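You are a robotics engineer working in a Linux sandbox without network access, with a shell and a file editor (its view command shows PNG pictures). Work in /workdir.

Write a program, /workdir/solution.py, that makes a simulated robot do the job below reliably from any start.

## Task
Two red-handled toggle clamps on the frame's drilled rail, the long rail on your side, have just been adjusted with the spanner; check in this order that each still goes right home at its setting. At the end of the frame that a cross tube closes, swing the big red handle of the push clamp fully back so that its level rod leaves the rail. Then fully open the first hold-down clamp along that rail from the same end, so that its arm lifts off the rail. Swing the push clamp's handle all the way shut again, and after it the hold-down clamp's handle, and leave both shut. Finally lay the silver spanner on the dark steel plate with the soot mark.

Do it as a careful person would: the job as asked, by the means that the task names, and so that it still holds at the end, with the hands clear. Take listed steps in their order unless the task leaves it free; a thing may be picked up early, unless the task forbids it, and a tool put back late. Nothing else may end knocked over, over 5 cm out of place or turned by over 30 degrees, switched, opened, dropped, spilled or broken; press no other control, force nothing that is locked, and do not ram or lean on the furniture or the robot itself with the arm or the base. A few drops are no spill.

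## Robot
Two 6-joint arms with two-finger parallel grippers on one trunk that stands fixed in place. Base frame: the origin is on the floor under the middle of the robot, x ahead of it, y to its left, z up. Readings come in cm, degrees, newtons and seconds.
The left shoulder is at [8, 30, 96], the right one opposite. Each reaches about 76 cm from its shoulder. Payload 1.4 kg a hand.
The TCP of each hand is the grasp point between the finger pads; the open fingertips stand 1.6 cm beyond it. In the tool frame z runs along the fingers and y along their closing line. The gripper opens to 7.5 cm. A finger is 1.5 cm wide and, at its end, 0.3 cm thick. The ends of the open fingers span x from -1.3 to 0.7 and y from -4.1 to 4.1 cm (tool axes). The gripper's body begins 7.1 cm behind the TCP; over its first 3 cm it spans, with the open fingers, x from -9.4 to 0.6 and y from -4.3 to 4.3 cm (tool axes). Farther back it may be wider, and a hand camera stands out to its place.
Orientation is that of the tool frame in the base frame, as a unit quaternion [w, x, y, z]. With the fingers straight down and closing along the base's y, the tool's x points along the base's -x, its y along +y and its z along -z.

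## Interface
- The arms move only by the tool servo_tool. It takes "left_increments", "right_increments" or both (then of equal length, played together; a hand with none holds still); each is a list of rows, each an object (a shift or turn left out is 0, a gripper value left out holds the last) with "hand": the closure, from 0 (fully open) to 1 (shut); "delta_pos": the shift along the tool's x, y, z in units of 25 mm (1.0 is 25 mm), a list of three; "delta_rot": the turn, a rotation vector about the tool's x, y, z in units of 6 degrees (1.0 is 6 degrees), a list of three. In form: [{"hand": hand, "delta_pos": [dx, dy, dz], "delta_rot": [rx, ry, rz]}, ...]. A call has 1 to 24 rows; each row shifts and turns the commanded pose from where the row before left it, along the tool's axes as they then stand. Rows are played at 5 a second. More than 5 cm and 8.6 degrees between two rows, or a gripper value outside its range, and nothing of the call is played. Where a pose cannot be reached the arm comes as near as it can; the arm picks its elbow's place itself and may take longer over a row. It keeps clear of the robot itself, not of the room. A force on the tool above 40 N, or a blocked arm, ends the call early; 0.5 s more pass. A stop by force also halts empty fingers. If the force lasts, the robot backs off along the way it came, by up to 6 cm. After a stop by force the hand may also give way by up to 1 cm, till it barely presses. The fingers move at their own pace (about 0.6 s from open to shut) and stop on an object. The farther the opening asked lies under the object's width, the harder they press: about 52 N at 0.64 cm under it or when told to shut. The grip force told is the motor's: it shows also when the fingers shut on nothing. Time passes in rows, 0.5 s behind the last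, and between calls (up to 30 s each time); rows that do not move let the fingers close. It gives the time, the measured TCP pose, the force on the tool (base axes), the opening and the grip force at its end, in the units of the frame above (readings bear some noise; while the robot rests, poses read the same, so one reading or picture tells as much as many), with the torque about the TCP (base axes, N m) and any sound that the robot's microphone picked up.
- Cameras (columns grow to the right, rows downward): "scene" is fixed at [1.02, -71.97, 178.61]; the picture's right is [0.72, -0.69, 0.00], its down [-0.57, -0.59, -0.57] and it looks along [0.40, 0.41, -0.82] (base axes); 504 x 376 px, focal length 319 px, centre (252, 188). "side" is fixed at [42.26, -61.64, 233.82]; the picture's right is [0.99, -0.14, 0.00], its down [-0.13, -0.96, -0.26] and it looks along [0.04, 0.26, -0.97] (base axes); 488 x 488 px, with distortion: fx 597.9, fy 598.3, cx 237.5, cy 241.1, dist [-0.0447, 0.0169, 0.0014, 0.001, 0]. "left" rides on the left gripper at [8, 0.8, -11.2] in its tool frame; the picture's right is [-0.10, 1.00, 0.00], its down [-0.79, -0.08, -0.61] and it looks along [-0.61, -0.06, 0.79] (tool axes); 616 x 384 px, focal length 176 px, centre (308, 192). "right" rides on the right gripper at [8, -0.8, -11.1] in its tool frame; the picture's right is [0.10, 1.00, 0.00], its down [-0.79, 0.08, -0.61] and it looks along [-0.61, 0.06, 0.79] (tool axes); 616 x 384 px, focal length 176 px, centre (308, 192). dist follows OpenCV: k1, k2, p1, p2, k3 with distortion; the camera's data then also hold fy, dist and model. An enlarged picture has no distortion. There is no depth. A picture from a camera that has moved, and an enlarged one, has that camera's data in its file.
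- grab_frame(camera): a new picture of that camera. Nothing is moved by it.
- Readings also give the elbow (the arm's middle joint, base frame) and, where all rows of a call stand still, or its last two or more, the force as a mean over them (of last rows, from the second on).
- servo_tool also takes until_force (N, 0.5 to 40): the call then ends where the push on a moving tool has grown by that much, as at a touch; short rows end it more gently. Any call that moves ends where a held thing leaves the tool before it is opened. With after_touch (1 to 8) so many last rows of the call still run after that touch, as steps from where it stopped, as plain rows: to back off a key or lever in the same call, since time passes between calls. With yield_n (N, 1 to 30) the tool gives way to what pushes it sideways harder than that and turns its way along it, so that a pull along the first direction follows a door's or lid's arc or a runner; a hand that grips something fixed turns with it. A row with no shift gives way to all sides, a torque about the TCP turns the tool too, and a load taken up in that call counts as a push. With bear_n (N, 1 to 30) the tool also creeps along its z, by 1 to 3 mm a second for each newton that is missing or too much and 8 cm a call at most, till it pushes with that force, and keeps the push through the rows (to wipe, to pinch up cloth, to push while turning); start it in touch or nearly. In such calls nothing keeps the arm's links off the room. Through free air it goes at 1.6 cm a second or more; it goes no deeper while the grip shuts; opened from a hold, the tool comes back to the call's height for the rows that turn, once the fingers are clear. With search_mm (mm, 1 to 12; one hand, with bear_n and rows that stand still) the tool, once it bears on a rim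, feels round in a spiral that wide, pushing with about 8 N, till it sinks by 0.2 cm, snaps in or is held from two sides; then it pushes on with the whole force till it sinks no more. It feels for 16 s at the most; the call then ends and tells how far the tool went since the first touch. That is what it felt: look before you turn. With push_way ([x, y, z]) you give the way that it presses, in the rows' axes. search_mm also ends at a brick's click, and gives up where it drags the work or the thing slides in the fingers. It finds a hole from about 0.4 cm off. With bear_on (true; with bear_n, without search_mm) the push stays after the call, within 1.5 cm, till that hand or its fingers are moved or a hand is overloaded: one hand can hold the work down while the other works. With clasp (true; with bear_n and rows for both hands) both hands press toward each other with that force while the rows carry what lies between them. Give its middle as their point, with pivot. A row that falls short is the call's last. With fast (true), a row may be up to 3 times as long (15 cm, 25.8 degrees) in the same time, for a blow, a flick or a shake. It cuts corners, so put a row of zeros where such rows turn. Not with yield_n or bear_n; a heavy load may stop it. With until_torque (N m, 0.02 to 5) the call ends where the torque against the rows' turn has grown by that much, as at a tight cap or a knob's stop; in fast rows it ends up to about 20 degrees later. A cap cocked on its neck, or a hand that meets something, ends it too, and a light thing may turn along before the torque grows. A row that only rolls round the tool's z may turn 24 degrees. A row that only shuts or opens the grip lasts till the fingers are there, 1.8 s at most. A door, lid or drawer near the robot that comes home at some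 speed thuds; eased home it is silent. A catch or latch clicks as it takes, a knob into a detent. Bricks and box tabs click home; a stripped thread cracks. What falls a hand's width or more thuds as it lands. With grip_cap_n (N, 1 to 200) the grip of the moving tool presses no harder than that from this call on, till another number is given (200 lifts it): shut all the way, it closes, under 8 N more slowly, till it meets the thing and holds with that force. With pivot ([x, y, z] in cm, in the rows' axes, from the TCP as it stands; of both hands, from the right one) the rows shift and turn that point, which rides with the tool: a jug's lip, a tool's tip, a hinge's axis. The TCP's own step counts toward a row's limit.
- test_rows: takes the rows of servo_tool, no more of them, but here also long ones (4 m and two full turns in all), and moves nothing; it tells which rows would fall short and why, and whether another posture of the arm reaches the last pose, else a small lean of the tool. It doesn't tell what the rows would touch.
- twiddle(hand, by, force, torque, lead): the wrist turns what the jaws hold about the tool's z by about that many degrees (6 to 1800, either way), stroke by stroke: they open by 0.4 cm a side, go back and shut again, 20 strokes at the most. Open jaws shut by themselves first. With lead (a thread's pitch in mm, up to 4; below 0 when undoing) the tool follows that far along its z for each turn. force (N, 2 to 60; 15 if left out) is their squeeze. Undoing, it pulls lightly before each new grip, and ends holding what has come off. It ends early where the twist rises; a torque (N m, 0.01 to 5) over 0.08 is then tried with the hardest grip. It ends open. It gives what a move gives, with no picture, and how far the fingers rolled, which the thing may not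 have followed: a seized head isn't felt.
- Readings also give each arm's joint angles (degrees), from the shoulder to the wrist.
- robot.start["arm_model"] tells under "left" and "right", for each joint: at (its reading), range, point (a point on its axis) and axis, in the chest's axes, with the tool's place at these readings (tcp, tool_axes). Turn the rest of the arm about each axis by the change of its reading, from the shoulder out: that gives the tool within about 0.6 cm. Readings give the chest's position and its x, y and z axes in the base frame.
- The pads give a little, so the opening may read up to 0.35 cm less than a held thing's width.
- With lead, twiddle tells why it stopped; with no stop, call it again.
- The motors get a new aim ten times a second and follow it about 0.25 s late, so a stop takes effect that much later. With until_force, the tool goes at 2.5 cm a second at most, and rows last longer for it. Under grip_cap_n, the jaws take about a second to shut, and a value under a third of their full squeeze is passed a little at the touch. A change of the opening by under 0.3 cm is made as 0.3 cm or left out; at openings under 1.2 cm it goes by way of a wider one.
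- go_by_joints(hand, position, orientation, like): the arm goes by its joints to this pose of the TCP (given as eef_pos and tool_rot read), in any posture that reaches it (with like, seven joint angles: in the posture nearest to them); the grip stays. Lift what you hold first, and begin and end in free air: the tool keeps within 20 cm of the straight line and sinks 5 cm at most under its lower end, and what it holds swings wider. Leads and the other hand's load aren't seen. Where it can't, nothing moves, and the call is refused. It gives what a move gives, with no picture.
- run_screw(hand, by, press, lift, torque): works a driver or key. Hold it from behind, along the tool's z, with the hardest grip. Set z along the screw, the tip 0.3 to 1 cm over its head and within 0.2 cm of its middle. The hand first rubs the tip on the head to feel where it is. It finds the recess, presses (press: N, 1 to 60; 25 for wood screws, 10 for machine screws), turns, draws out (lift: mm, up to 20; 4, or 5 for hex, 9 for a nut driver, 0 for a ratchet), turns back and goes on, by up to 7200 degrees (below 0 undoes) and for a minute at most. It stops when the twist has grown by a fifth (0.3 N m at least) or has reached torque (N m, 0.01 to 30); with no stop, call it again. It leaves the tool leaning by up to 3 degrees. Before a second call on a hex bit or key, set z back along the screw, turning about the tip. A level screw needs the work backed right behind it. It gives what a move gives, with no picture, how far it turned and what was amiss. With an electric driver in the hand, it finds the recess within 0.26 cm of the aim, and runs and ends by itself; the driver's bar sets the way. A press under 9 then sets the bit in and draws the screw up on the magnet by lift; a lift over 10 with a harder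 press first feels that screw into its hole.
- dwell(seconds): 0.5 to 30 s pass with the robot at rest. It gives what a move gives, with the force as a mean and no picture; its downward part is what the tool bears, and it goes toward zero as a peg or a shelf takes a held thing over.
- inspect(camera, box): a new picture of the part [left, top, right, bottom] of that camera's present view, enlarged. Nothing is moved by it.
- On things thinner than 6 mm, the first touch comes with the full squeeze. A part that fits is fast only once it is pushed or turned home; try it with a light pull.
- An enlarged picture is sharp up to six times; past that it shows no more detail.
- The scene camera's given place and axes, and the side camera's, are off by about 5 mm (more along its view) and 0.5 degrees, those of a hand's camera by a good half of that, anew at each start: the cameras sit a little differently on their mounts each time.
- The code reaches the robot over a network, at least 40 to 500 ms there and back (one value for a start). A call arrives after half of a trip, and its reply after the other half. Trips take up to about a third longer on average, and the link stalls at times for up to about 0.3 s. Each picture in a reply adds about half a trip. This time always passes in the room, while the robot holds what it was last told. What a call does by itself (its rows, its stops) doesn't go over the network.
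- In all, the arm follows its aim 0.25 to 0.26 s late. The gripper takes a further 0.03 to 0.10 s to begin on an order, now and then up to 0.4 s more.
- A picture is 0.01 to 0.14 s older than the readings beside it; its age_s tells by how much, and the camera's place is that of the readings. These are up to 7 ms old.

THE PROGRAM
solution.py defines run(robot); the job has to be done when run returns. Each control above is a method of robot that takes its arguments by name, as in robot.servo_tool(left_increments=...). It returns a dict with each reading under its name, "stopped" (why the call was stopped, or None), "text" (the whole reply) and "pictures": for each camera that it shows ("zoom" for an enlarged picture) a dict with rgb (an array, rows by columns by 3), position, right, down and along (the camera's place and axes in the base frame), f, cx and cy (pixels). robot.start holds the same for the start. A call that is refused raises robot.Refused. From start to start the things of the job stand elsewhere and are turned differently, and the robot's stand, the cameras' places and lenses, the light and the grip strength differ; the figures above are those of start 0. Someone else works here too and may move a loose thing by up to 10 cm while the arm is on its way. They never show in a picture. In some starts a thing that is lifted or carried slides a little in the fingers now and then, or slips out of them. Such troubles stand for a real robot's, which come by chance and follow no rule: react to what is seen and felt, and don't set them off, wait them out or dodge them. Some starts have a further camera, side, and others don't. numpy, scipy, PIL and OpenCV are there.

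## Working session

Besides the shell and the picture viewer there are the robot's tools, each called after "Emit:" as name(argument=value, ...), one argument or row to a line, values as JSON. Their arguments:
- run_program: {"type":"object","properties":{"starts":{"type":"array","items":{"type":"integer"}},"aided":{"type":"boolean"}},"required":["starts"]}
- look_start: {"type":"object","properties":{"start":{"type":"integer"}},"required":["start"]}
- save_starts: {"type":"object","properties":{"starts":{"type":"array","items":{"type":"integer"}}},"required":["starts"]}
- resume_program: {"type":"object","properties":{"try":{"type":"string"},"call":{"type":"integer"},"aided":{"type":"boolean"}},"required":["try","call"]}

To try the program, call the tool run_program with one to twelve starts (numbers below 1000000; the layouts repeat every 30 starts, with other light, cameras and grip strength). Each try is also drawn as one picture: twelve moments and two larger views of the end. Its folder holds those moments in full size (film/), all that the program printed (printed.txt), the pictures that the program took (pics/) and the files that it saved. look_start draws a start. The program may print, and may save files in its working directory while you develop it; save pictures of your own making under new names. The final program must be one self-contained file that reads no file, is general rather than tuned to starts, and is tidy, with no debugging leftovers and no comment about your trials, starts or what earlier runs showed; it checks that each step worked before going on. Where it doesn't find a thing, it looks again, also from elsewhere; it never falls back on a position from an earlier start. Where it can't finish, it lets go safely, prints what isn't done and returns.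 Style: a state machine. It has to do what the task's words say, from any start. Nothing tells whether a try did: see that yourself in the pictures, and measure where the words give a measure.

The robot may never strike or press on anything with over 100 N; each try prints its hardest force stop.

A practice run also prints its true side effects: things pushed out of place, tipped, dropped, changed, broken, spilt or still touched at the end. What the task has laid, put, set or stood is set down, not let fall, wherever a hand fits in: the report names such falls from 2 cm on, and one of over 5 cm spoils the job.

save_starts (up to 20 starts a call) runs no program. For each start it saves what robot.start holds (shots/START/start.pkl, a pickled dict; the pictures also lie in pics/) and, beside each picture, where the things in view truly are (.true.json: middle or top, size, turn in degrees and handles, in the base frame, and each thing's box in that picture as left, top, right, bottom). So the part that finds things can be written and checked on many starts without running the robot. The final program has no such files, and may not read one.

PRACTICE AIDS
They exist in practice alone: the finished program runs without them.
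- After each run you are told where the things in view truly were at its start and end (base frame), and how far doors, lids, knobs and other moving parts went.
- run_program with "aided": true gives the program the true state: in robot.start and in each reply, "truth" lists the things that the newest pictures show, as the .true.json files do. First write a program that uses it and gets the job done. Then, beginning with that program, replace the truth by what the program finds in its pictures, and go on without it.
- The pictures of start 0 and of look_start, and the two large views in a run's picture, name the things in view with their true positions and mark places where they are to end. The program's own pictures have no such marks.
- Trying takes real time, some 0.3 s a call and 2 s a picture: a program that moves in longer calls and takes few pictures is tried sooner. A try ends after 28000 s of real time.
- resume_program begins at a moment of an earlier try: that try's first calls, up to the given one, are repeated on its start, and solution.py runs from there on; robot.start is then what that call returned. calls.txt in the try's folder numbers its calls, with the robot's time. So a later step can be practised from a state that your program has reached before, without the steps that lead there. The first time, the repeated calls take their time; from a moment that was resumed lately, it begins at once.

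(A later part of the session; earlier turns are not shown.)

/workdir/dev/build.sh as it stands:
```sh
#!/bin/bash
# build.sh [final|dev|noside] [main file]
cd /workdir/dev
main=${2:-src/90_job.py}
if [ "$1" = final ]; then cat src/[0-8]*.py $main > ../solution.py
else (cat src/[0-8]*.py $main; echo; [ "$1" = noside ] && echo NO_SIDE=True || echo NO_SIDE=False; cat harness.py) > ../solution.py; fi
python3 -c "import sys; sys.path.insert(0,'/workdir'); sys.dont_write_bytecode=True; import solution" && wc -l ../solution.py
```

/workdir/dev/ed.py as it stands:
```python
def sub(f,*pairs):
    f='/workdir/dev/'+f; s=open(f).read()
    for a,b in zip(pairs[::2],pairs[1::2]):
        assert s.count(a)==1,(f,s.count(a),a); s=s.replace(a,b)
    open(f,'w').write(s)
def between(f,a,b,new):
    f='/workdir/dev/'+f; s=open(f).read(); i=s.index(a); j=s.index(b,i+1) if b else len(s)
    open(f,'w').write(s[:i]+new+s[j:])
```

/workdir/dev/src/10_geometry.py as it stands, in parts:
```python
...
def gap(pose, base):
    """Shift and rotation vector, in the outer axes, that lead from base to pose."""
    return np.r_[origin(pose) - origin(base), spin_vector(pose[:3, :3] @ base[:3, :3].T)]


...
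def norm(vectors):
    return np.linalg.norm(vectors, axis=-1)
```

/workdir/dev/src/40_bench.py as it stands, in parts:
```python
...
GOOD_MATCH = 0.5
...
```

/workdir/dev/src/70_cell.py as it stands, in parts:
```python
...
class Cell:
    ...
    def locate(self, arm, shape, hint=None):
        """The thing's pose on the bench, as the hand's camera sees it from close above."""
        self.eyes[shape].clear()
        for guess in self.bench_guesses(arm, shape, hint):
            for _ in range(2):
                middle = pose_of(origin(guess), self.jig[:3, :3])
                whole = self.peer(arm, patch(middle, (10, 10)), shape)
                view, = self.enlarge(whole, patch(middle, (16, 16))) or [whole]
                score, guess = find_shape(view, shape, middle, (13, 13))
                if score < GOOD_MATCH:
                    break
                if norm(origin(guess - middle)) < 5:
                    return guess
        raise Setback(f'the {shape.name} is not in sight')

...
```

Emit:
run_program(
  starts=[1,2,4,6,9,10,13,16],
  aided=true,
)

```text
start 1: the program ran to its end; ended at 481 s after 300 calls; force stops 0; side effects: none; picture: runs/019_start1/film.png
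truly, at the start (base frame, cm): near push clamp middle [65.7, -27.6, 95.4], turned to -0.0 degrees (shut 0.0, open 115.0); drilled rail near clamp middle [66.3, 0.4, 96.2], turned to -0.0 degrees (shut 0.0, open 62.0); spanner middle [45.3, -43.8, 76.5], turned 4.0 degrees; wide test plate middle [69.8, -49.4, 76.2], turned -101.0 degrees; far push clamp middle [65.7, 24.8, 95.4], turned to -0.0 degrees (shut 0.0, open 115.0); near push clamp plunger middle [68.4, -27.6, 91.2], slid to 0.04 (shut 0.0, open 3.0); far push clamp plunger middle [68.4, 24.8, 91.2], slid to 0.04 (shut 0.0, open 3.0); tape measure middle [13.0, -48.0, 79.3], turned 30.0 degrees; drilled rail far clamp middle [66.3, 50.6, 96.2], turned to -0.0 degrees (shut 0.0, open 62.0); rubber mallet middle [32.0, -66.0, 78.9], turned 0.0 degrees; degreaser spray trigger middle [13.1, -58.5, 94.0], turned to -0.0 degrees (shut 0.0, open 20.0); anti-spatter spray trigger middle [4.9, -48.0, 94.0], turned to -0.0 degrees (shut 0.0, open 20.0); drilled steel rail middle [76.6, 45.5, 91.0], turned 0.0 degrees; degreaser spray middle [10.0, -58.5, 87.2], turned -180.0 degrees; long flat bar middle [59.0, -66.0, 76.3], turned -3.0 degrees; anti-spatter spray middle [2.0, -49.0, 87.2], turned -160.0 degrees
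truly, at the end (base frame, cm): near push clamp middle [65.7, -27.6, 95.4], turned to -0.0 degrees (shut 0.0, open 115.0); drilled rail near clamp middle [66.3, 0.4, 96.2], turned to -0.0 degrees (shut 0.0, open 62.0); spanner middle [69.8, -49.8, 76.7], turned -19.0 degrees; wide test plate middle [69.8, -49.5, 76.2], turned -100.0 degrees; anti-spatter spray trigger middle [4.9, -48.0, 94.0], turned to -0.0 degrees (shut 0.0, open 20.0); drilled rail far clamp middle [66.3, 50.6, 96.2], turned to -0.0 degrees (shut 0.0, open 62.0); degreaser spray trigger middle [13.1, -58.5, 94.0], turned to -0.0 degrees (shut 0.0, open 20.0); near push clamp plunger middle [68.4, -27.6, 91.2], slid to 0.04 (shut 0.0, open 3.0); far push clamp middle [65.7, 24.8, 95.4], turned to -0.0 degrees (shut 0.0, open 115.0); tape measure middle [13.0, -48.0, 79.3], turned 30.0 degrees
truly, parts that move: near push clamp turns from 0 (shut) to 115 (open) degrees: -0 at the start, -0 to 115 on the way, -0 at the end; drilled rail near clamp turns from 0 (shut) to 62 (open) degrees: -0 at the start, -0 to 62 on the way, -0 at the end; far push clamp turns from 0 (shut) to 115 (open) degrees: -0 at the start, -0 to -0 on the way, -0 at the end; near push clamp plunger slides from 0 (shut) to 30 (open) mm: 0.4 at the start, 0.4 to 30 on the way, 0.4 at the end; far push clamp plunger slides from 0 (shut) to 30 (open) mm: 0.4 at the start, 0.4 to 0.4 on the way, 0.4 at the end; drilled rail far clamp turns from 0 (shut) to 62 (open) degrees: -0 at the start, -0 to -0 on the way, -0 at the end; degreaser spray trigger turns from 0 (shut) to 20 (open) degrees: -0 at the start, -0 to -0 on the way, -0 at the end; anti-spatter spray trigger turns from 0 (shut) to 20 (open) degrees: -0 at the start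, -0 to -0 on the way, -0 at the end

start 2: the program ran to its end; ended at 355 s after 250 calls; force stops 0; side effects: none; picture: runs/019_start2/film.png
truly, at the start (base frame, cm): near push clamp middle [65.7, -27.6, 95.4], turned to -0.0 degrees (shut 0.0, open 115.0); drilled rail near clamp middle [66.3, 0.4, 96.2], turned to -0.0 degrees (shut 0.0, open 62.0); spanner middle [38.3, -52.0, 76.5], turned -168.0 degrees; wide test plate middle [56.8, -47.6, 76.2], turned 97.0 degrees; far push clamp middle [65.7, 24.8, 95.4], turned to -0.0 degrees (shut 0.0, open 115.0); near push clamp plunger middle [68.4, -27.6, 91.2], slid to 0.04 (shut 0.0, open 3.0); far push clamp plunger middle [68.4, 24.8, 91.2], slid to 0.04 (shut 0.0, open 3.0); tape measure middle [13.0, -48.0, 79.3], turned 30.0 degrees; drilled rail far clamp middle [66.3, 50.6, 96.2], turned to -0.0 degrees (shut 0.0, open 62.0); rubber mallet middle [32.0, -66.0, 78.9], turned 0.0 degrees; degreaser spray trigger middle [13.1, -58.5, 94.0], turned to -0.0 degrees (shut 0.0, open 20.0); anti-spatter spray trigger middle [4.9, -48.0, 94.0], turned to -0.0 degrees (shut 0.0, open 20.0); drilled steel rail middle [76.6, 45.5, 91.0], turned 0.0 degrees; drilled rail far clamp bar middle [75.4, 50.6, 96.7], turned to 0.0 degrees (shut 0.0, open 90.0); degreaser spray middle [10.0, -58.5, 87.2], turned -180.0 degrees; long flat bar middle [59.0, -66.0, 76.3], turned -3.0 degrees
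truly, at the end (base frame, cm): near push clamp middle [65.7, -27.6, 95.4], turned to -0.0 degrees (shut 0.0, open 115.0); drilled rail near clamp middle [66.3, 0.4, 96.2], turned to -0.0 degrees (shut 0.0, open 62.0); spanner middle [56.2, -48.4, 76.8], turned -93.0 degrees; wide test plate middle [56.8, -47.6, 76.2], turned 97.0 degrees; degreaser spray trigger middle [13.1, -58.5, 94.0], turned to -0.0 degrees (shut 0.0, open 20.0); anti-spatter spray trigger middle [4.9, -48.0, 94.0], turned to -0.0 degrees (shut 0.0, open 20.0); tape measure middle [13.0, -48.0, 79.3], turned 30.0 degrees; degreaser spray middle [10.0, -58.5, 87.2], turned -180.0 degrees; drilled rail far clamp middle [66.3, 50.6, 96.2], turned to -0.0 degrees (shut 0.0, open 62.0); anti-spatter spray middle [2.0, -49.0, 87.2], turned -160.0 degrees; rubber mallet middle [32.0, -66.0, 78.9], turned 0.0 degrees; far push clamp middle [65.7, 24.8, 95.4], turned to -0.0 degrees (shut 0.0, open 115.0)
truly, parts that move: near push clamp turns from 0 (shut) to 115 (open) degrees: -0 at the start, -0 to 115 on the way, -0 at the end; drilled rail near clamp turns from 0 (shut) to 62 (open) degrees: -0 at the start, -0 to 62 on the way, -0 at the end; far push clamp turns from 0 (shut) to 115 (open) degrees: -0 at the start, -0 to -0 on the way, -0 at the end; near push clamp plunger slides from 0 (shut) to 30 (open) mm: 0.4 at the start, 0.4 to 30 on the way, 0.4 at the end; far push clamp plunger slides from 0 (shut) to 30 (open) mm: 0.4 at the start, 0.4 to 0.4 on the way, 0.4 at the end; drilled rail far clamp turns from 0 (shut) to 62 (open) degrees: -0 at the start, -0 to -0 on the way, -0 at the end; degreaser spray trigger turns from 0 (shut) to 20 (open) degrees: -0 at the start, -0 to -0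 on the way, -0 at the end; anti-spatter spray trigger turns from 0 (shut) to 20 (open) degrees: -0 at the start, -0 to -0 on the way, -0 at the end

start 4: the program ran to its end; ended at 465 s after 248 calls; force stops 0; side effects: none; picture: runs/019_start4/film.png
truly, at the start (base frame, cm): near push clamp middle [60.7, -32.6, 95.4], turned to -0.0 degrees (shut 0.0, open 115.0); drilled rail near clamp middle [61.3, -4.6, 96.2], turned to -0.0 degrees (shut 0.0, open 62.0); spanner middle [21.0, -52.7, 76.3], turned -114.0 degrees; wide test plate middle [45.0, -52.0, 76.2], turned 148.0 degrees; near push clamp plunger middle [63.4, -32.6, 91.2], slid to 0.04 (shut 0.0, open 3.0); far push clamp middle [60.7, 19.8, 95.4], turned to -0.0 degrees (shut 0.0, open 115.0); far push clamp plunger middle [63.4, 19.8, 91.2], slid to 0.04 (shut 0.0, open 3.0); drilled rail far clamp middle [61.3, 45.6, 96.2], turned to -0.0 degrees (shut 0.0, open 62.0); drilled steel rail middle [71.6, 40.5, 91.0], turned 0.0 degrees; drilled rail far clamp bar middle [70.4, 45.6, 96.7], turned to 0.0 degrees (shut 0.0, open 90.0); drilled rail near clamp bar middle [70.1, -4.6, 96.2], turned to 0.0 degrees (shut 0.0, open 90.0); tape measure middle [8.0, -53.0, 79.3], turned 30.0 degrees; rubber mallet middle [27.0, -71.0, 78.9], turned 0.0 degrees; end tube clamp bar middle [83.0, -30.0, 96.2], turned to 0.0 degrees (shut 0.0, open 90.0); cross tube clamp middle [83.8, 30.8, 96.2], turned to -0.0 degrees (shut 0.0, open 62.0); end tube clamp middle [83.0, -21.2, 96.2], turned to -0.0 degrees (shut 0.0, open 62.0)
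truly, at the end (base frame, cm): near push clamp middle [60.7, -32.6, 95.4], turned to -0.0 degrees (shut 0.0, open 115.0); drilled rail near clamp middle [61.3, -4.6, 96.2], turned to -0.0 degrees (shut 0.0, open 62.0); spanner middle [45.6, -52.3, 76.8], turned -40.0 degrees; wide test plate middle [45.0, -52.0, 76.2], turned 148.0 degrees; drilled rail far clamp middle [61.3, 45.6, 96.2], turned to -0.0 degrees (shut 0.0, open 62.0); near push clamp plunger middle [63.4, -32.6, 91.2], slid to 0.04 (shut 0.0, open 3.0); far push clamp middle [60.7, 19.8, 95.4], turned to -0.0 degrees (shut 0.0, open 115.0); drilled rail far clamp bar middle [70.4, 45.6, 96.7], turned to 0.0 degrees (shut 0.0, open 90.0)
truly, parts that move: near push clamp turns from 0 (shut) to 115 (open) degrees: -0 at the start, -0 to 115 on the way, -0 at the end; drilled rail near clamp turns from 0 (shut) to 62 (open) degrees: -0 at the start, -0 to 62 on the way, -0 at the end; near push clamp plunger slides from 0 (shut) to 30 (open) mm: 0.4 at the start, 0.4 to 30 on the way, 0.4 at the end; far push clamp turns from 0 (shut) to 115 (open) degrees: -0 at the start, -0 to -0 on the way, -0 at the end; far push clamp plunger slides from 0 (shut) to 30 (open) mm: 0.4 at the start, 0.4 to 0.4 on the way, 0.4 at the end; drilled rail far clamp turns from 0 (shut) to 62 (open) degrees: -0 at the start, -0 to -0 on the way, -0 at the end; drilled rail far clamp bar turns from 0 (shut) to 90 (open) degrees: 0 at the start, 0 to 0 on the way, 0 at the end; drilled rail near clamp bar turns from 0 (shut) to 90 (open) degrees: 0 at the start, 0 to 90 on the way, 0 at the end

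start 6: the program ran to its end; ended at 469 s after 257 calls; force stops 0; side effects: none; picture: runs/019_start6/film.png
truly, at the start (base frame, cm): near push clamp middle [65.7, -32.6, 95.4], turned to -0.0 degrees (shut 0.0, open 115.0); drilled rail near clamp middle [66.3, -4.6, 96.2], turned to -0.0 degrees (shut 0.0, open 62.0); spanner middle [30.3, -52.8, 76.4], turned 92.0 degrees; wide test plate middle [55.8, -52.8, 76.2], turned -27.0 degrees; far push clamp middle [65.7, 19.8, 95.4], turned to -0.0 degrees (shut 0.0, open 115.0); near push clamp plunger middle [68.4, -32.6, 91.2], slid to 0.04 (shut 0.0, open 3.0); far push clamp plunger middle [68.4, 19.8, 91.2], slid to 0.04 (shut 0.0, open 3.0); drilled rail far clamp middle [66.3, 45.6, 96.2], turned to -0.0 degrees (shut 0.0, open 62.0); tape measure middle [13.0, -53.0, 79.3], turned 30.0 degrees; drilled steel rail middle [76.6, 40.5, 91.0], turned 0.0 degrees; drilled rail far clamp bar middle [75.4, 45.6, 96.7], turned to 0.0 degrees (shut 0.0, open 90.0); rubber mallet middle [32.0, -71.0, 78.9], turned 0.0 degrees; drilled rail near clamp bar middle [75.1, -4.6, 96.2], turned to 0.0 degrees (shut 0.0, open 90.0)
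truly, at the end (base frame, cm): near push clamp middle [65.7, -32.6, 95.4], turned to -0.0 degrees (shut 0.0, open 115.0); drilled rail near clamp middle [66.3, -4.6, 96.2], turned to -0.0 degrees (shut 0.0, open 62.0); spanner middle [55.2, -52.4, 76.8], turned 143.0 degrees; wide test plate middle [55.8, -52.9, 76.2], turned -27.0 degrees; drilled rail far clamp middle [66.3, 45.6, 96.2], turned to -0.0 degrees (shut 0.0, open 62.0); tape measure middle [13.0, -53.0, 79.3], turned 30.0 degrees; near push clamp plunger middle [68.4, -32.6, 91.2], slid to 0.04 (shut 0.0, open 3.0)
truly, parts that move: near push clamp turns from 0 (shut) to 115 (open) degrees: -0 at the start, -0 to 115 on the way, -0 at the end; drilled rail near clamp turns from 0 (shut) to 62 (open) degrees: -0 at the start, -0 to 62 on the way, -0 at the end; far push clamp turns from 0 (shut) to 115 (open) degrees: -0 at the start, -0 to -0 on the way, -0 at the end; near push clamp plunger slides from 0 (shut) to 30 (open) mm: 0.4 at the start, 0.4 to 30 on the way, 0.4 at the end; far push clamp plunger slides from 0 (shut) to 30 (open) mm: 0.4 at the start, 0.4 to 0.4 on the way, 0.4 at the end; drilled rail far clamp turns from 0 (shut) to 62 (open) degrees: -0 at the start, -0 to -0 on the way, -0 at the end; drilled rail far clamp bar turns from 0 (shut) to 90 (open) degrees: 0 at the start, 0 to 0 on the way, 0 at the end; drilled rail near clamp bar turns from 0 (shut) to 90 (open) degrees: 0 at the start, 0 to 90 on the way, 0 at the end

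start 9: the program ran to its end; ended at 372 s after 253 calls; force stops 0; side effects: none; picture: runs/019_start9/film.png
truly, at the start (base frame, cm): near push clamp middle [65.7, -27.6, 95.4], turned to -0.0 degrees (shut 0.0, open 115.0); drilled rail near clamp middle [66.3, 0.4, 96.2], turned to -0.0 degrees (shut 0.0, open 62.0); spanner middle [30.2, -46.5, 76.5], turned 43.0 degrees; wide test plate middle [65.3, -50.4, 76.2], turned -44.0 degrees; far push clamp middle [65.7, 24.8, 95.4], turned to -0.0 degrees (shut 0.0, open 115.0); near push clamp plunger middle [68.4, -27.6, 91.2], slid to 0.04 (shut 0.0, open 3.0); far push clamp plunger middle [68.4, 24.8, 91.2], slid to 0.04 (shut 0.0, open 3.0); tape measure middle [13.0, -48.0, 79.3], turned 30.0 degrees; drilled rail far clamp middle [66.3, 50.6, 96.2], turned to -0.0 degrees (shut 0.0, open 62.0); rubber mallet middle [32.0, -66.0, 78.9], turned 0.0 degrees; degreaser spray trigger middle [13.1, -58.5, 94.0], turned to -0.0 degrees (shut 0.0, open 20.0); anti-spatter spray trigger middle [4.9, -48.0, 94.0], turned to -0.0 degrees (shut 0.0, open 20.0); drilled steel rail middle [76.6, 45.5, 91.0], turned 0.0 degrees; degreaser spray middle [10.0, -58.5, 87.2], turned -180.0 degrees; drilled rail far clamp bar middle [75.4, 50.6, 96.7], turned to 0.0 degrees (shut 0.0, open 90.0); long flat bar middle [59.0, -66.0, 76.3], turned -3.0 degrees
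truly, at the end (base frame, cm): near push clamp middle [65.7, -27.6, 95.4], turned to -0.0 degrees (shut 0.0, open 115.0); drilled rail near clamp middle [66.3, 0.4, 96.2], turned to -0.0 degrees (shut 0.0, open 62.0); spanner middle [66.1, -51.2, 76.8], turned -34.0 degrees; wide test plate middle [65.3, -50.4, 76.2], turned -44.0 degrees; degreaser spray trigger middle [13.1, -58.5, 94.0], turned to -0.0 degrees (shut 0.0, open 20.0); anti-spatter spray trigger middle [4.9, -48.0, 94.0], turned to -0.0 degrees (shut 0.0, open 20.0); tape measure middle [13.0, -48.0, 79.3], turned 30.0 degrees; drilled rail far clamp middle [66.3, 50.6, 96.2], turned to -0.0 degrees (shut 0.0, open 62.0); near push clamp plunger middle [68.4, -27.6, 91.2], slid to 0.04 (shut 0.0, open 3.0); degreaser spray middle [10.0, -58.5, 87.2], turned -180.0 degrees; anti-spatter spray middle [2.0, -49.0, 87.2], turned -160.0 degrees
truly, parts that move: near push clamp turns from 0 (shut) to 115 (open) degrees: -0 at the start, -0 to 115 on the way, -0 at the end; drilled rail near clamp turns from 0 (shut) to 62 (open) degrees: -0 at the start, -0 to 62 on the way, -0 at the end; far push clamp turns from 0 (shut) to 115 (open) degrees: -0 at the start, -0 to -0 on the way, -0 at the end; near push clamp plunger slides from 0 (shut) to 30 (open) mm: 0.4 at the start, 0.4 to 30 on the way, 0.4 at the end; far push clamp plunger slides from 0 (shut) to 30 (open) mm: 0.4 at the start, 0.4 to 0.4 on the way, 0.4 at the end; drilled rail far clamp turns from 0 (shut) to 62 (open) degrees: -0 at the start, -0 to -0 on the way, -0 at the end; degreaser spray trigger turns from 0 (shut) to 20 (open) degrees: -0 at the start, -0 to -0 on the way, -0 at the end; anti-spatter spray trigger turns from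 0 (shut) to 20 (open) degrees: -0 at the start, -0 to -0 on the way, -0 at the end

start 10: the program ran to its end; ended at 419 s after 255 calls; force stops 0; side effects: none; picture: runs/019_start10/film.png
truly, at the start (base frame, cm): near push clamp middle [65.7, -32.6, 95.4], turned to -0.0 degrees (shut 0.0, open 115.0); drilled rail near clamp middle [66.3, -4.6, 96.2], turned to -0.0 degrees (shut 0.0, open 62.0); spanner middle [30.8, -53.0, 76.4], turned 89.0 degrees; wide test plate middle [49.5, -55.4, 76.2], turned -85.0 degrees; far push clamp middle [65.7, 19.8, 95.4], turned to -0.0 degrees (shut 0.0, open 115.0); near push clamp plunger middle [68.4, -32.6, 91.2], slid to 0.04 (shut 0.0, open 3.0); far push clamp plunger middle [68.4, 19.8, 91.2], slid to 0.04 (shut 0.0, open 3.0); drilled rail far clamp middle [66.3, 45.6, 96.2], turned to -0.0 degrees (shut 0.0, open 62.0); tape measure middle [13.0, -53.0, 79.3], turned 30.0 degrees; drilled steel rail middle [76.6, 40.5, 91.0], turned 0.0 degrees; drilled rail far clamp bar middle [75.4, 45.6, 96.7], turned to 0.0 degrees (shut 0.0, open 90.0); anti-spatter spray trigger middle [4.9, -53.0, 94.0], turned to -0.0 degrees (shut 0.0, open 20.0); rubber mallet middle [32.0, -71.0, 78.9], turned 0.0 degrees; drilled rail near clamp bar middle [75.1, -4.6, 96.2], turned to 0.0 degrees (shut 0.0, open 90.0)
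truly, at the end (base frame, cm): near push clamp middle [65.7, -32.6, 95.4], turned to -0.0 degrees (shut 0.0, open 115.0); drilled rail near clamp middle [66.3, -4.6, 96.2], turned to -0.0 degrees (shut 0.0, open 62.0); spanner middle [49.4, -55.0, 76.8], turned 114.0 degrees; wide test plate middle [49.5, -55.4, 76.2], turned -85.0 degrees; anti-spatter spray trigger middle [4.9, -53.0, 94.0], turned to -0.0 degrees (shut 0.0, open 20.0); degreaser spray middle [10.0, -63.5, 87.2], turned -180.0 degrees; tape measure middle [13.0, -53.0, 79.3], turned 30.0 degrees; anti-spatter spray middle [2.0, -54.0, 87.2], turned -160.0 degrees; drilled rail far clamp middle [66.3, 45.6, 96.2], turned to -0.0 degrees (shut 0.0, open 62.0)
truly, parts that move: near push clamp turns from 0 (shut) to 115 (open) degrees: -0 at the start, -0 to 115 on the way, -0 at the end; drilled rail near clamp turns from 0 (shut) to 62 (open) degrees: -0 at the start, -0 to 62 on the way, -0 at the end; far push clamp turns from 0 (shut) to 115 (open) degrees: -0 at the start, -0 to -0 on the way, -0 at the end; near push clamp plunger slides from 0 (shut) to 30 (open) mm: 0.4 at the start, 0.4 to 30 on the way, 0.4 at the end; far push clamp plunger slides from 0 (shut) to 30 (open) mm: 0.4 at the start, 0.4 to 0.4 on the way, 0.4 at the end; drilled rail far clamp turns from 0 (shut) to 62 (open) degrees: -0 at the start, -0 to -0 on the way, -0 at the end; drilled rail far clamp bar turns from 0 (shut) to 90 (open) degrees: 0 at the start, 0 to 0 on the way, 0 at the end; anti-spatter spray trigger turns from 0 (shut) to 20 (open) degrees: -0 at the start, -0 to -0 on the way, -0 at the end

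start 13: the program ran to its end; ended at 363 s after 249 calls; force stops 0; side effects: none; picture: runs/019_start13/film.png
truly, at the start (base frame, cm): near push clamp middle [60.7, -27.6, 95.4], turned to -0.0 degrees (shut 0.0, open 115.0); drilled rail near clamp middle [61.3, 0.4, 96.2], turned to -0.0 degrees (shut 0.0, open 62.0); spanner middle [28.3, -44.0, 76.5], turned -15.0 degrees; wide test plate middle [55.9, -54.8, 76.2], turned 167.0 degrees; far push clamp middle [60.7, 24.8, 95.4], turned to -0.0 degrees (shut 0.0, open 115.0); near push clamp plunger middle [63.4, -27.6, 91.2], slid to 0.04 (shut 0.0, open 3.0); far push clamp plunger middle [63.4, 24.8, 91.2], slid to 0.04 (shut 0.0, open 3.0); drilled rail far clamp middle [61.3, 50.6, 96.2], turned to -0.0 degrees (shut 0.0, open 62.0); drilled steel rail middle [71.6, 45.5, 91.0], turned 0.0 degrees; rubber mallet middle [27.0, -66.0, 78.9], turned 0.0 degrees; drilled rail far clamp bar middle [70.4, 50.6, 96.7], turned to 0.0 degrees (shut 0.0, open 90.0); long flat bar middle [54.0, -66.0, 76.3], turned -3.0 degrees; degreaser spray trigger middle [8.1, -58.5, 94.0], turned to -0.0 degrees (shut 0.0, open 20.0); drilled rail near clamp bar middle [70.1, 0.4, 96.2], turned to 0.0 degrees (shut 0.0, open 90.0); end tube clamp bar middle [83.0, -25.0, 96.2], turned to 0.0 degrees (shut 0.0, open 90.0); plain cross tube middle [83.6, 24.8, 91.0], turned 0.0 degrees
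truly, at the end (base frame, cm): near push clamp middle [60.7, -27.6, 95.4], turned to -0.0 degrees (shut 0.0, open 115.0); drilled rail near clamp middle [61.3, 0.4, 96.2], turned to -0.0 degrees (shut 0.0, open 62.0); spanner middle [56.0, -54.2, 76.8], turned 89.0 degrees; wide test plate middle [55.9, -54.8, 76.2], turned 167.0 degrees; drilled rail far clamp middle [61.3, 50.6, 96.2], turned to -0.0 degrees (shut 0.0, open 62.0); degreaser spray trigger middle [8.1, -58.5, 94.0], turned to -0.0 degrees (shut 0.0, open 20.0); near push clamp plunger middle [63.4, -27.6, 91.2], slid to 0.04 (shut 0.0, open 3.0); anti-spatter spray trigger middle [-0.1, -48.0, 94.0], turned to -0.0 degrees (shut 0.0, open 20.0); far push clamp middle [60.7, 24.8, 95.4], turned to -0.0 degrees (shut 0.0, open 115.0)
truly, parts that move: near push clamp turns from 0 (shut) to 115 (open) degrees: -0 at the start, -0 to 115 on the way, -0 at the end; drilled rail near clamp turns from 0 (shut) to 62 (open) degrees: -0 at the start, -0 to 62 on the way, -0 at the end; far push clamp turns from 0 (shut) to 115 (open) degrees: -0 at the start, -0 to -0 on the way, -0 at the end; near push clamp plunger slides from 0 (shut) to 30 (open) mm: 0.4 at the start, 0.4 to 30 on the way, 0.4 at the end; far push clamp plunger slides from 0 (shut) to 30 (open) mm: 0.4 at the start, 0.4 to 0.4 on the way, 0.4 at the end; drilled rail far clamp turns from 0 (shut) to 62 (open) degrees: -0 at the start, -0 to -0 on the way, -0 at the end; drilled rail far clamp bar turns from 0 (shut) to 90 (open) degrees: 0 at the start, 0 to 0 on the way, 0 at the end; degreaser spray trigger turns from 0 (shut) to 20 (open) degrees: -0 at the start, -0 to -0 on the way, -0 at the end

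start 16: the program ran to its end; ended at 329 s after 238 calls; force stops 0; side effects: none; picture: runs/019_start16/film.png
truly, at the start (base frame, cm): near push clamp middle [60.7, -32.6, 95.4], turned to -0.0 degrees (shut 0.0, open 115.0); drilled rail near clamp middle [61.3, -4.6, 96.2], turned to -0.0 degrees (shut 0.0, open 62.0); spanner middle [28.9, -54.8, 76.5], turned -54.0 degrees; wide test plate middle [63.6, -48.3, 76.2], turned -160.0 degrees; near push clamp plunger middle [63.4, -32.6, 91.2], slid to 0.04 (shut 0.0, open 3.0); far push clamp middle [60.7, 19.8, 95.4], turned to -0.0 degrees (shut 0.0, open 115.0); far push clamp plunger middle [63.4, 19.8, 91.2], slid to 0.04 (shut 0.0, open 3.0); drilled rail far clamp middle [61.3, 45.6, 96.2], turned to -0.0 degrees (shut 0.0, open 62.0); drilled steel rail middle [71.6, 40.5, 91.0], turned 0.0 degrees; drilled rail far clamp bar middle [70.4, 45.6, 96.7], turned to 0.0 degrees (shut 0.0, open 90.0); drilled rail near clamp bar middle [70.1, -4.6, 96.2], turned to 0.0 degrees (shut 0.0, open 90.0); tape measure middle [8.0, -53.0, 79.3], turned 30.0 degrees; rubber mallet middle [27.0, -71.0, 78.9], turned 0.0 degrees; end tube clamp bar middle [83.0, -30.0, 96.2], turned to 0.0 degrees (shut 0.0, open 90.0); cross tube clamp middle [83.8, 30.8, 96.2], turned to -0.0 degrees (shut 0.0, open 62.0); end tube clamp middle [83.0, -21.2, 96.2], turned to -0.0 degrees (shut 0.0, open 62.0)
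truly, at the end (base frame, cm): near push clamp middle [60.7, -32.6, 95.4], turned to -0.0 degrees (shut 0.0, open 115.0); drilled rail near clamp middle [61.3, -4.6, 96.2], turned to -0.0 degrees (shut 0.0, open 62.0); spanner middle [63.6, -48.7, 76.7], turned 1.0 degrees; wide test plate middle [63.6, -48.3, 76.2], turned -160.0 degrees; degreaser spray trigger middle [8.1, -63.5, 94.0], turned to -0.0 degrees (shut 0.0, open 20.0); anti-spatter spray trigger middle [-0.1, -53.0, 94.0], turned to -0.0 degrees (shut 0.0, open 20.0); drilled rail far clamp middle [61.3, 45.6, 96.2], turned to -0.0 degrees (shut 0.0, open 62.0); tape measure middle [8.0, -53.0, 79.3], turned 30.0 degrees; near push clamp plunger middle [63.4, -32.6, 91.2], slid to 0.04 (shut 0.0, open 3.0); degreaser spray middle [5.0, -63.5, 87.2], turned -180.0 degrees; far push clamp middle [60.7, 19.8, 95.4], turned to -0.0 degrees (shut 0.0, open 115.0); drilled rail far clamp bar middle [70.4, 45.6, 96.7], turned to 0.0 degrees (shut 0.0, open 90.0)
truly, parts that move: near push clamp turns from 0 (shut) to 115 (open) degrees: -0 at the start, -0 to 115 on the way, -0 at the end; drilled rail near clamp turns from 0 (shut) to 62 (open) degrees: -0 at the start, -0 to 62 on the way, -0 at the end; near push clamp plunger slides from 0 (shut) to 30 (open) mm: 0.4 at the start, 0.4 to 30 on the way, 0.4 at the end; far push clamp turns from 0 (shut) to 115 (open) degrees: -0 at the start, -0 to -0 on the way, -0 at the end; far push clamp plunger slides from 0 (shut) to 30 (open) mm: 0.4 at the start, 0.4 to 0.4 on the way, 0.4 at the end; drilled rail far clamp turns from 0 (shut) to 62 (open) degrees: -0 at the start, -0 to -0 on the way, -0 at the end; drilled rail far clamp bar turns from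 0 (shut) to 90 (open) degrees: 0 at the start, 0 to 0 on the way, 0 at the end; drilled rail near clamp bar turns from 0 (shut) to 90 (open) degrees: 0 at the start, 0 to 90 on the way, 0 at the end
```

```bash
cd /workdir/dev; python3 sm.py 019
```

```text
1: rP>115>(scene 117±1.4 m0.98) rH>17 rH>62 rP>-0 rHbb>6 rH>-0 p.87 p.73 P.81 s.70 s.83 S.87 T[c0.74 l42 o-2.0] S.26*8 pick>S4.54 P.85 S.74 S.78 T[c0.11 l12 o0.0] S.71 z-0.2 pick>C1.68 carr>S1.68 z-0.2 set_>L P.84 S.76 T[c0.67 l42 o0.0] S.43 z-0.1 pick>C1.68 carr>S1.68 z-0. set_>L P.70 S.64 calls 300 time 481.1 cpu 31
2: rP>115 rH>15 rH>62 rP>-0 rH>6 rH>-0 p.89 p.78 P.87*3 s.51 s.73 S.80 T[c0.17 l0 o0.0] S.84 z0.1 pick>C1.71 carr>S1.68 z-0.1 set_>L P.67 S.73 calls 250 time 355.1 cpu 19
4: rP>115 rH>17 rH>62 rP>-0 rH>6 rH>-0 p.70 p.77 P.80 s.89 s.82 S.80 T[c0.29 l22 o0.0] S.42 z0.3 pick>C1.68 carr>S1.68 z0.2 set_>L P.66 S.85 calls 248 time 464.3 cpu 20
6: rP>115 rH>17 rH>62 rP>-0 rHbb>7 rH>-0 p.74 p.73 P.81 s.92 s.83 S.76 T[c0.39 l22 o0.0] S.66 z-0.1 pick>C1.68 carr>S1.68 z-0.1 set_>L P.66 S.71 calls 257 time 469.1 cpu 20
9: rP>115 rH>16 rH>62 rP>-0 rHbb>7 rH>-0 p.81 p.69 P.89 s.70 s.43*19 S.65 T[c1.00 l42 o3.0] S.51 z0.2 pick>C1.75 carr>S1.75 z0.2 set_>L P.78 S.52 calls 253 time 372.0 cpu 19
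10: rP>115 rH>17 rH>62 rP>-0 rHbb>8 rHb>-0 p.71 p.80 P.71 s.94 s.72 S.79 T[c0.31 l12 o0.0] S.69 z0.1 pick>C1.68 carr>S1.68 z0.3 set_>L P.62 S.82 calls 255 time 418.9 cpu 20
13: rP>115 rH>17 rH>62 rP>-0 rHb>6 rH>-0 p.54 p.79 P.88 s.67 s.83 S.92 T[c0.66 l12 o0.0] S.74 z0.2 pick>C1.73 carr>S1.67 z0.5 set_>L P.69 S.81 calls 249 time 362.5 cpu 19
16: rP>115 rH>16 rH>62 rP>-0 rH>6 rH>-0 p.79 p.70 P.83 s.65 s.51 S.78 T[c0.49 l30 o0.0] S.47 z0.1 pick>C1.68 carr>S1.68 z0.1 set_>L P.71 S.62 calls 238 time 328.7 cpu 18
```

```bash
cd /workdir/dev; python3 - <<'E'
from ed import *
sub('src/70_cell.py','''                if score < GOOD_MATCH:
                    break
''','''                expected = hint is not None and norm(gap(guess, hint) / np.repeat((3, 15), 3)) < 1
                if score < GOOD_MATCH * (0.8 if expected else 1):
                    break
''')
E
./build.sh noside
```

```text
1460 ../solution.py
```

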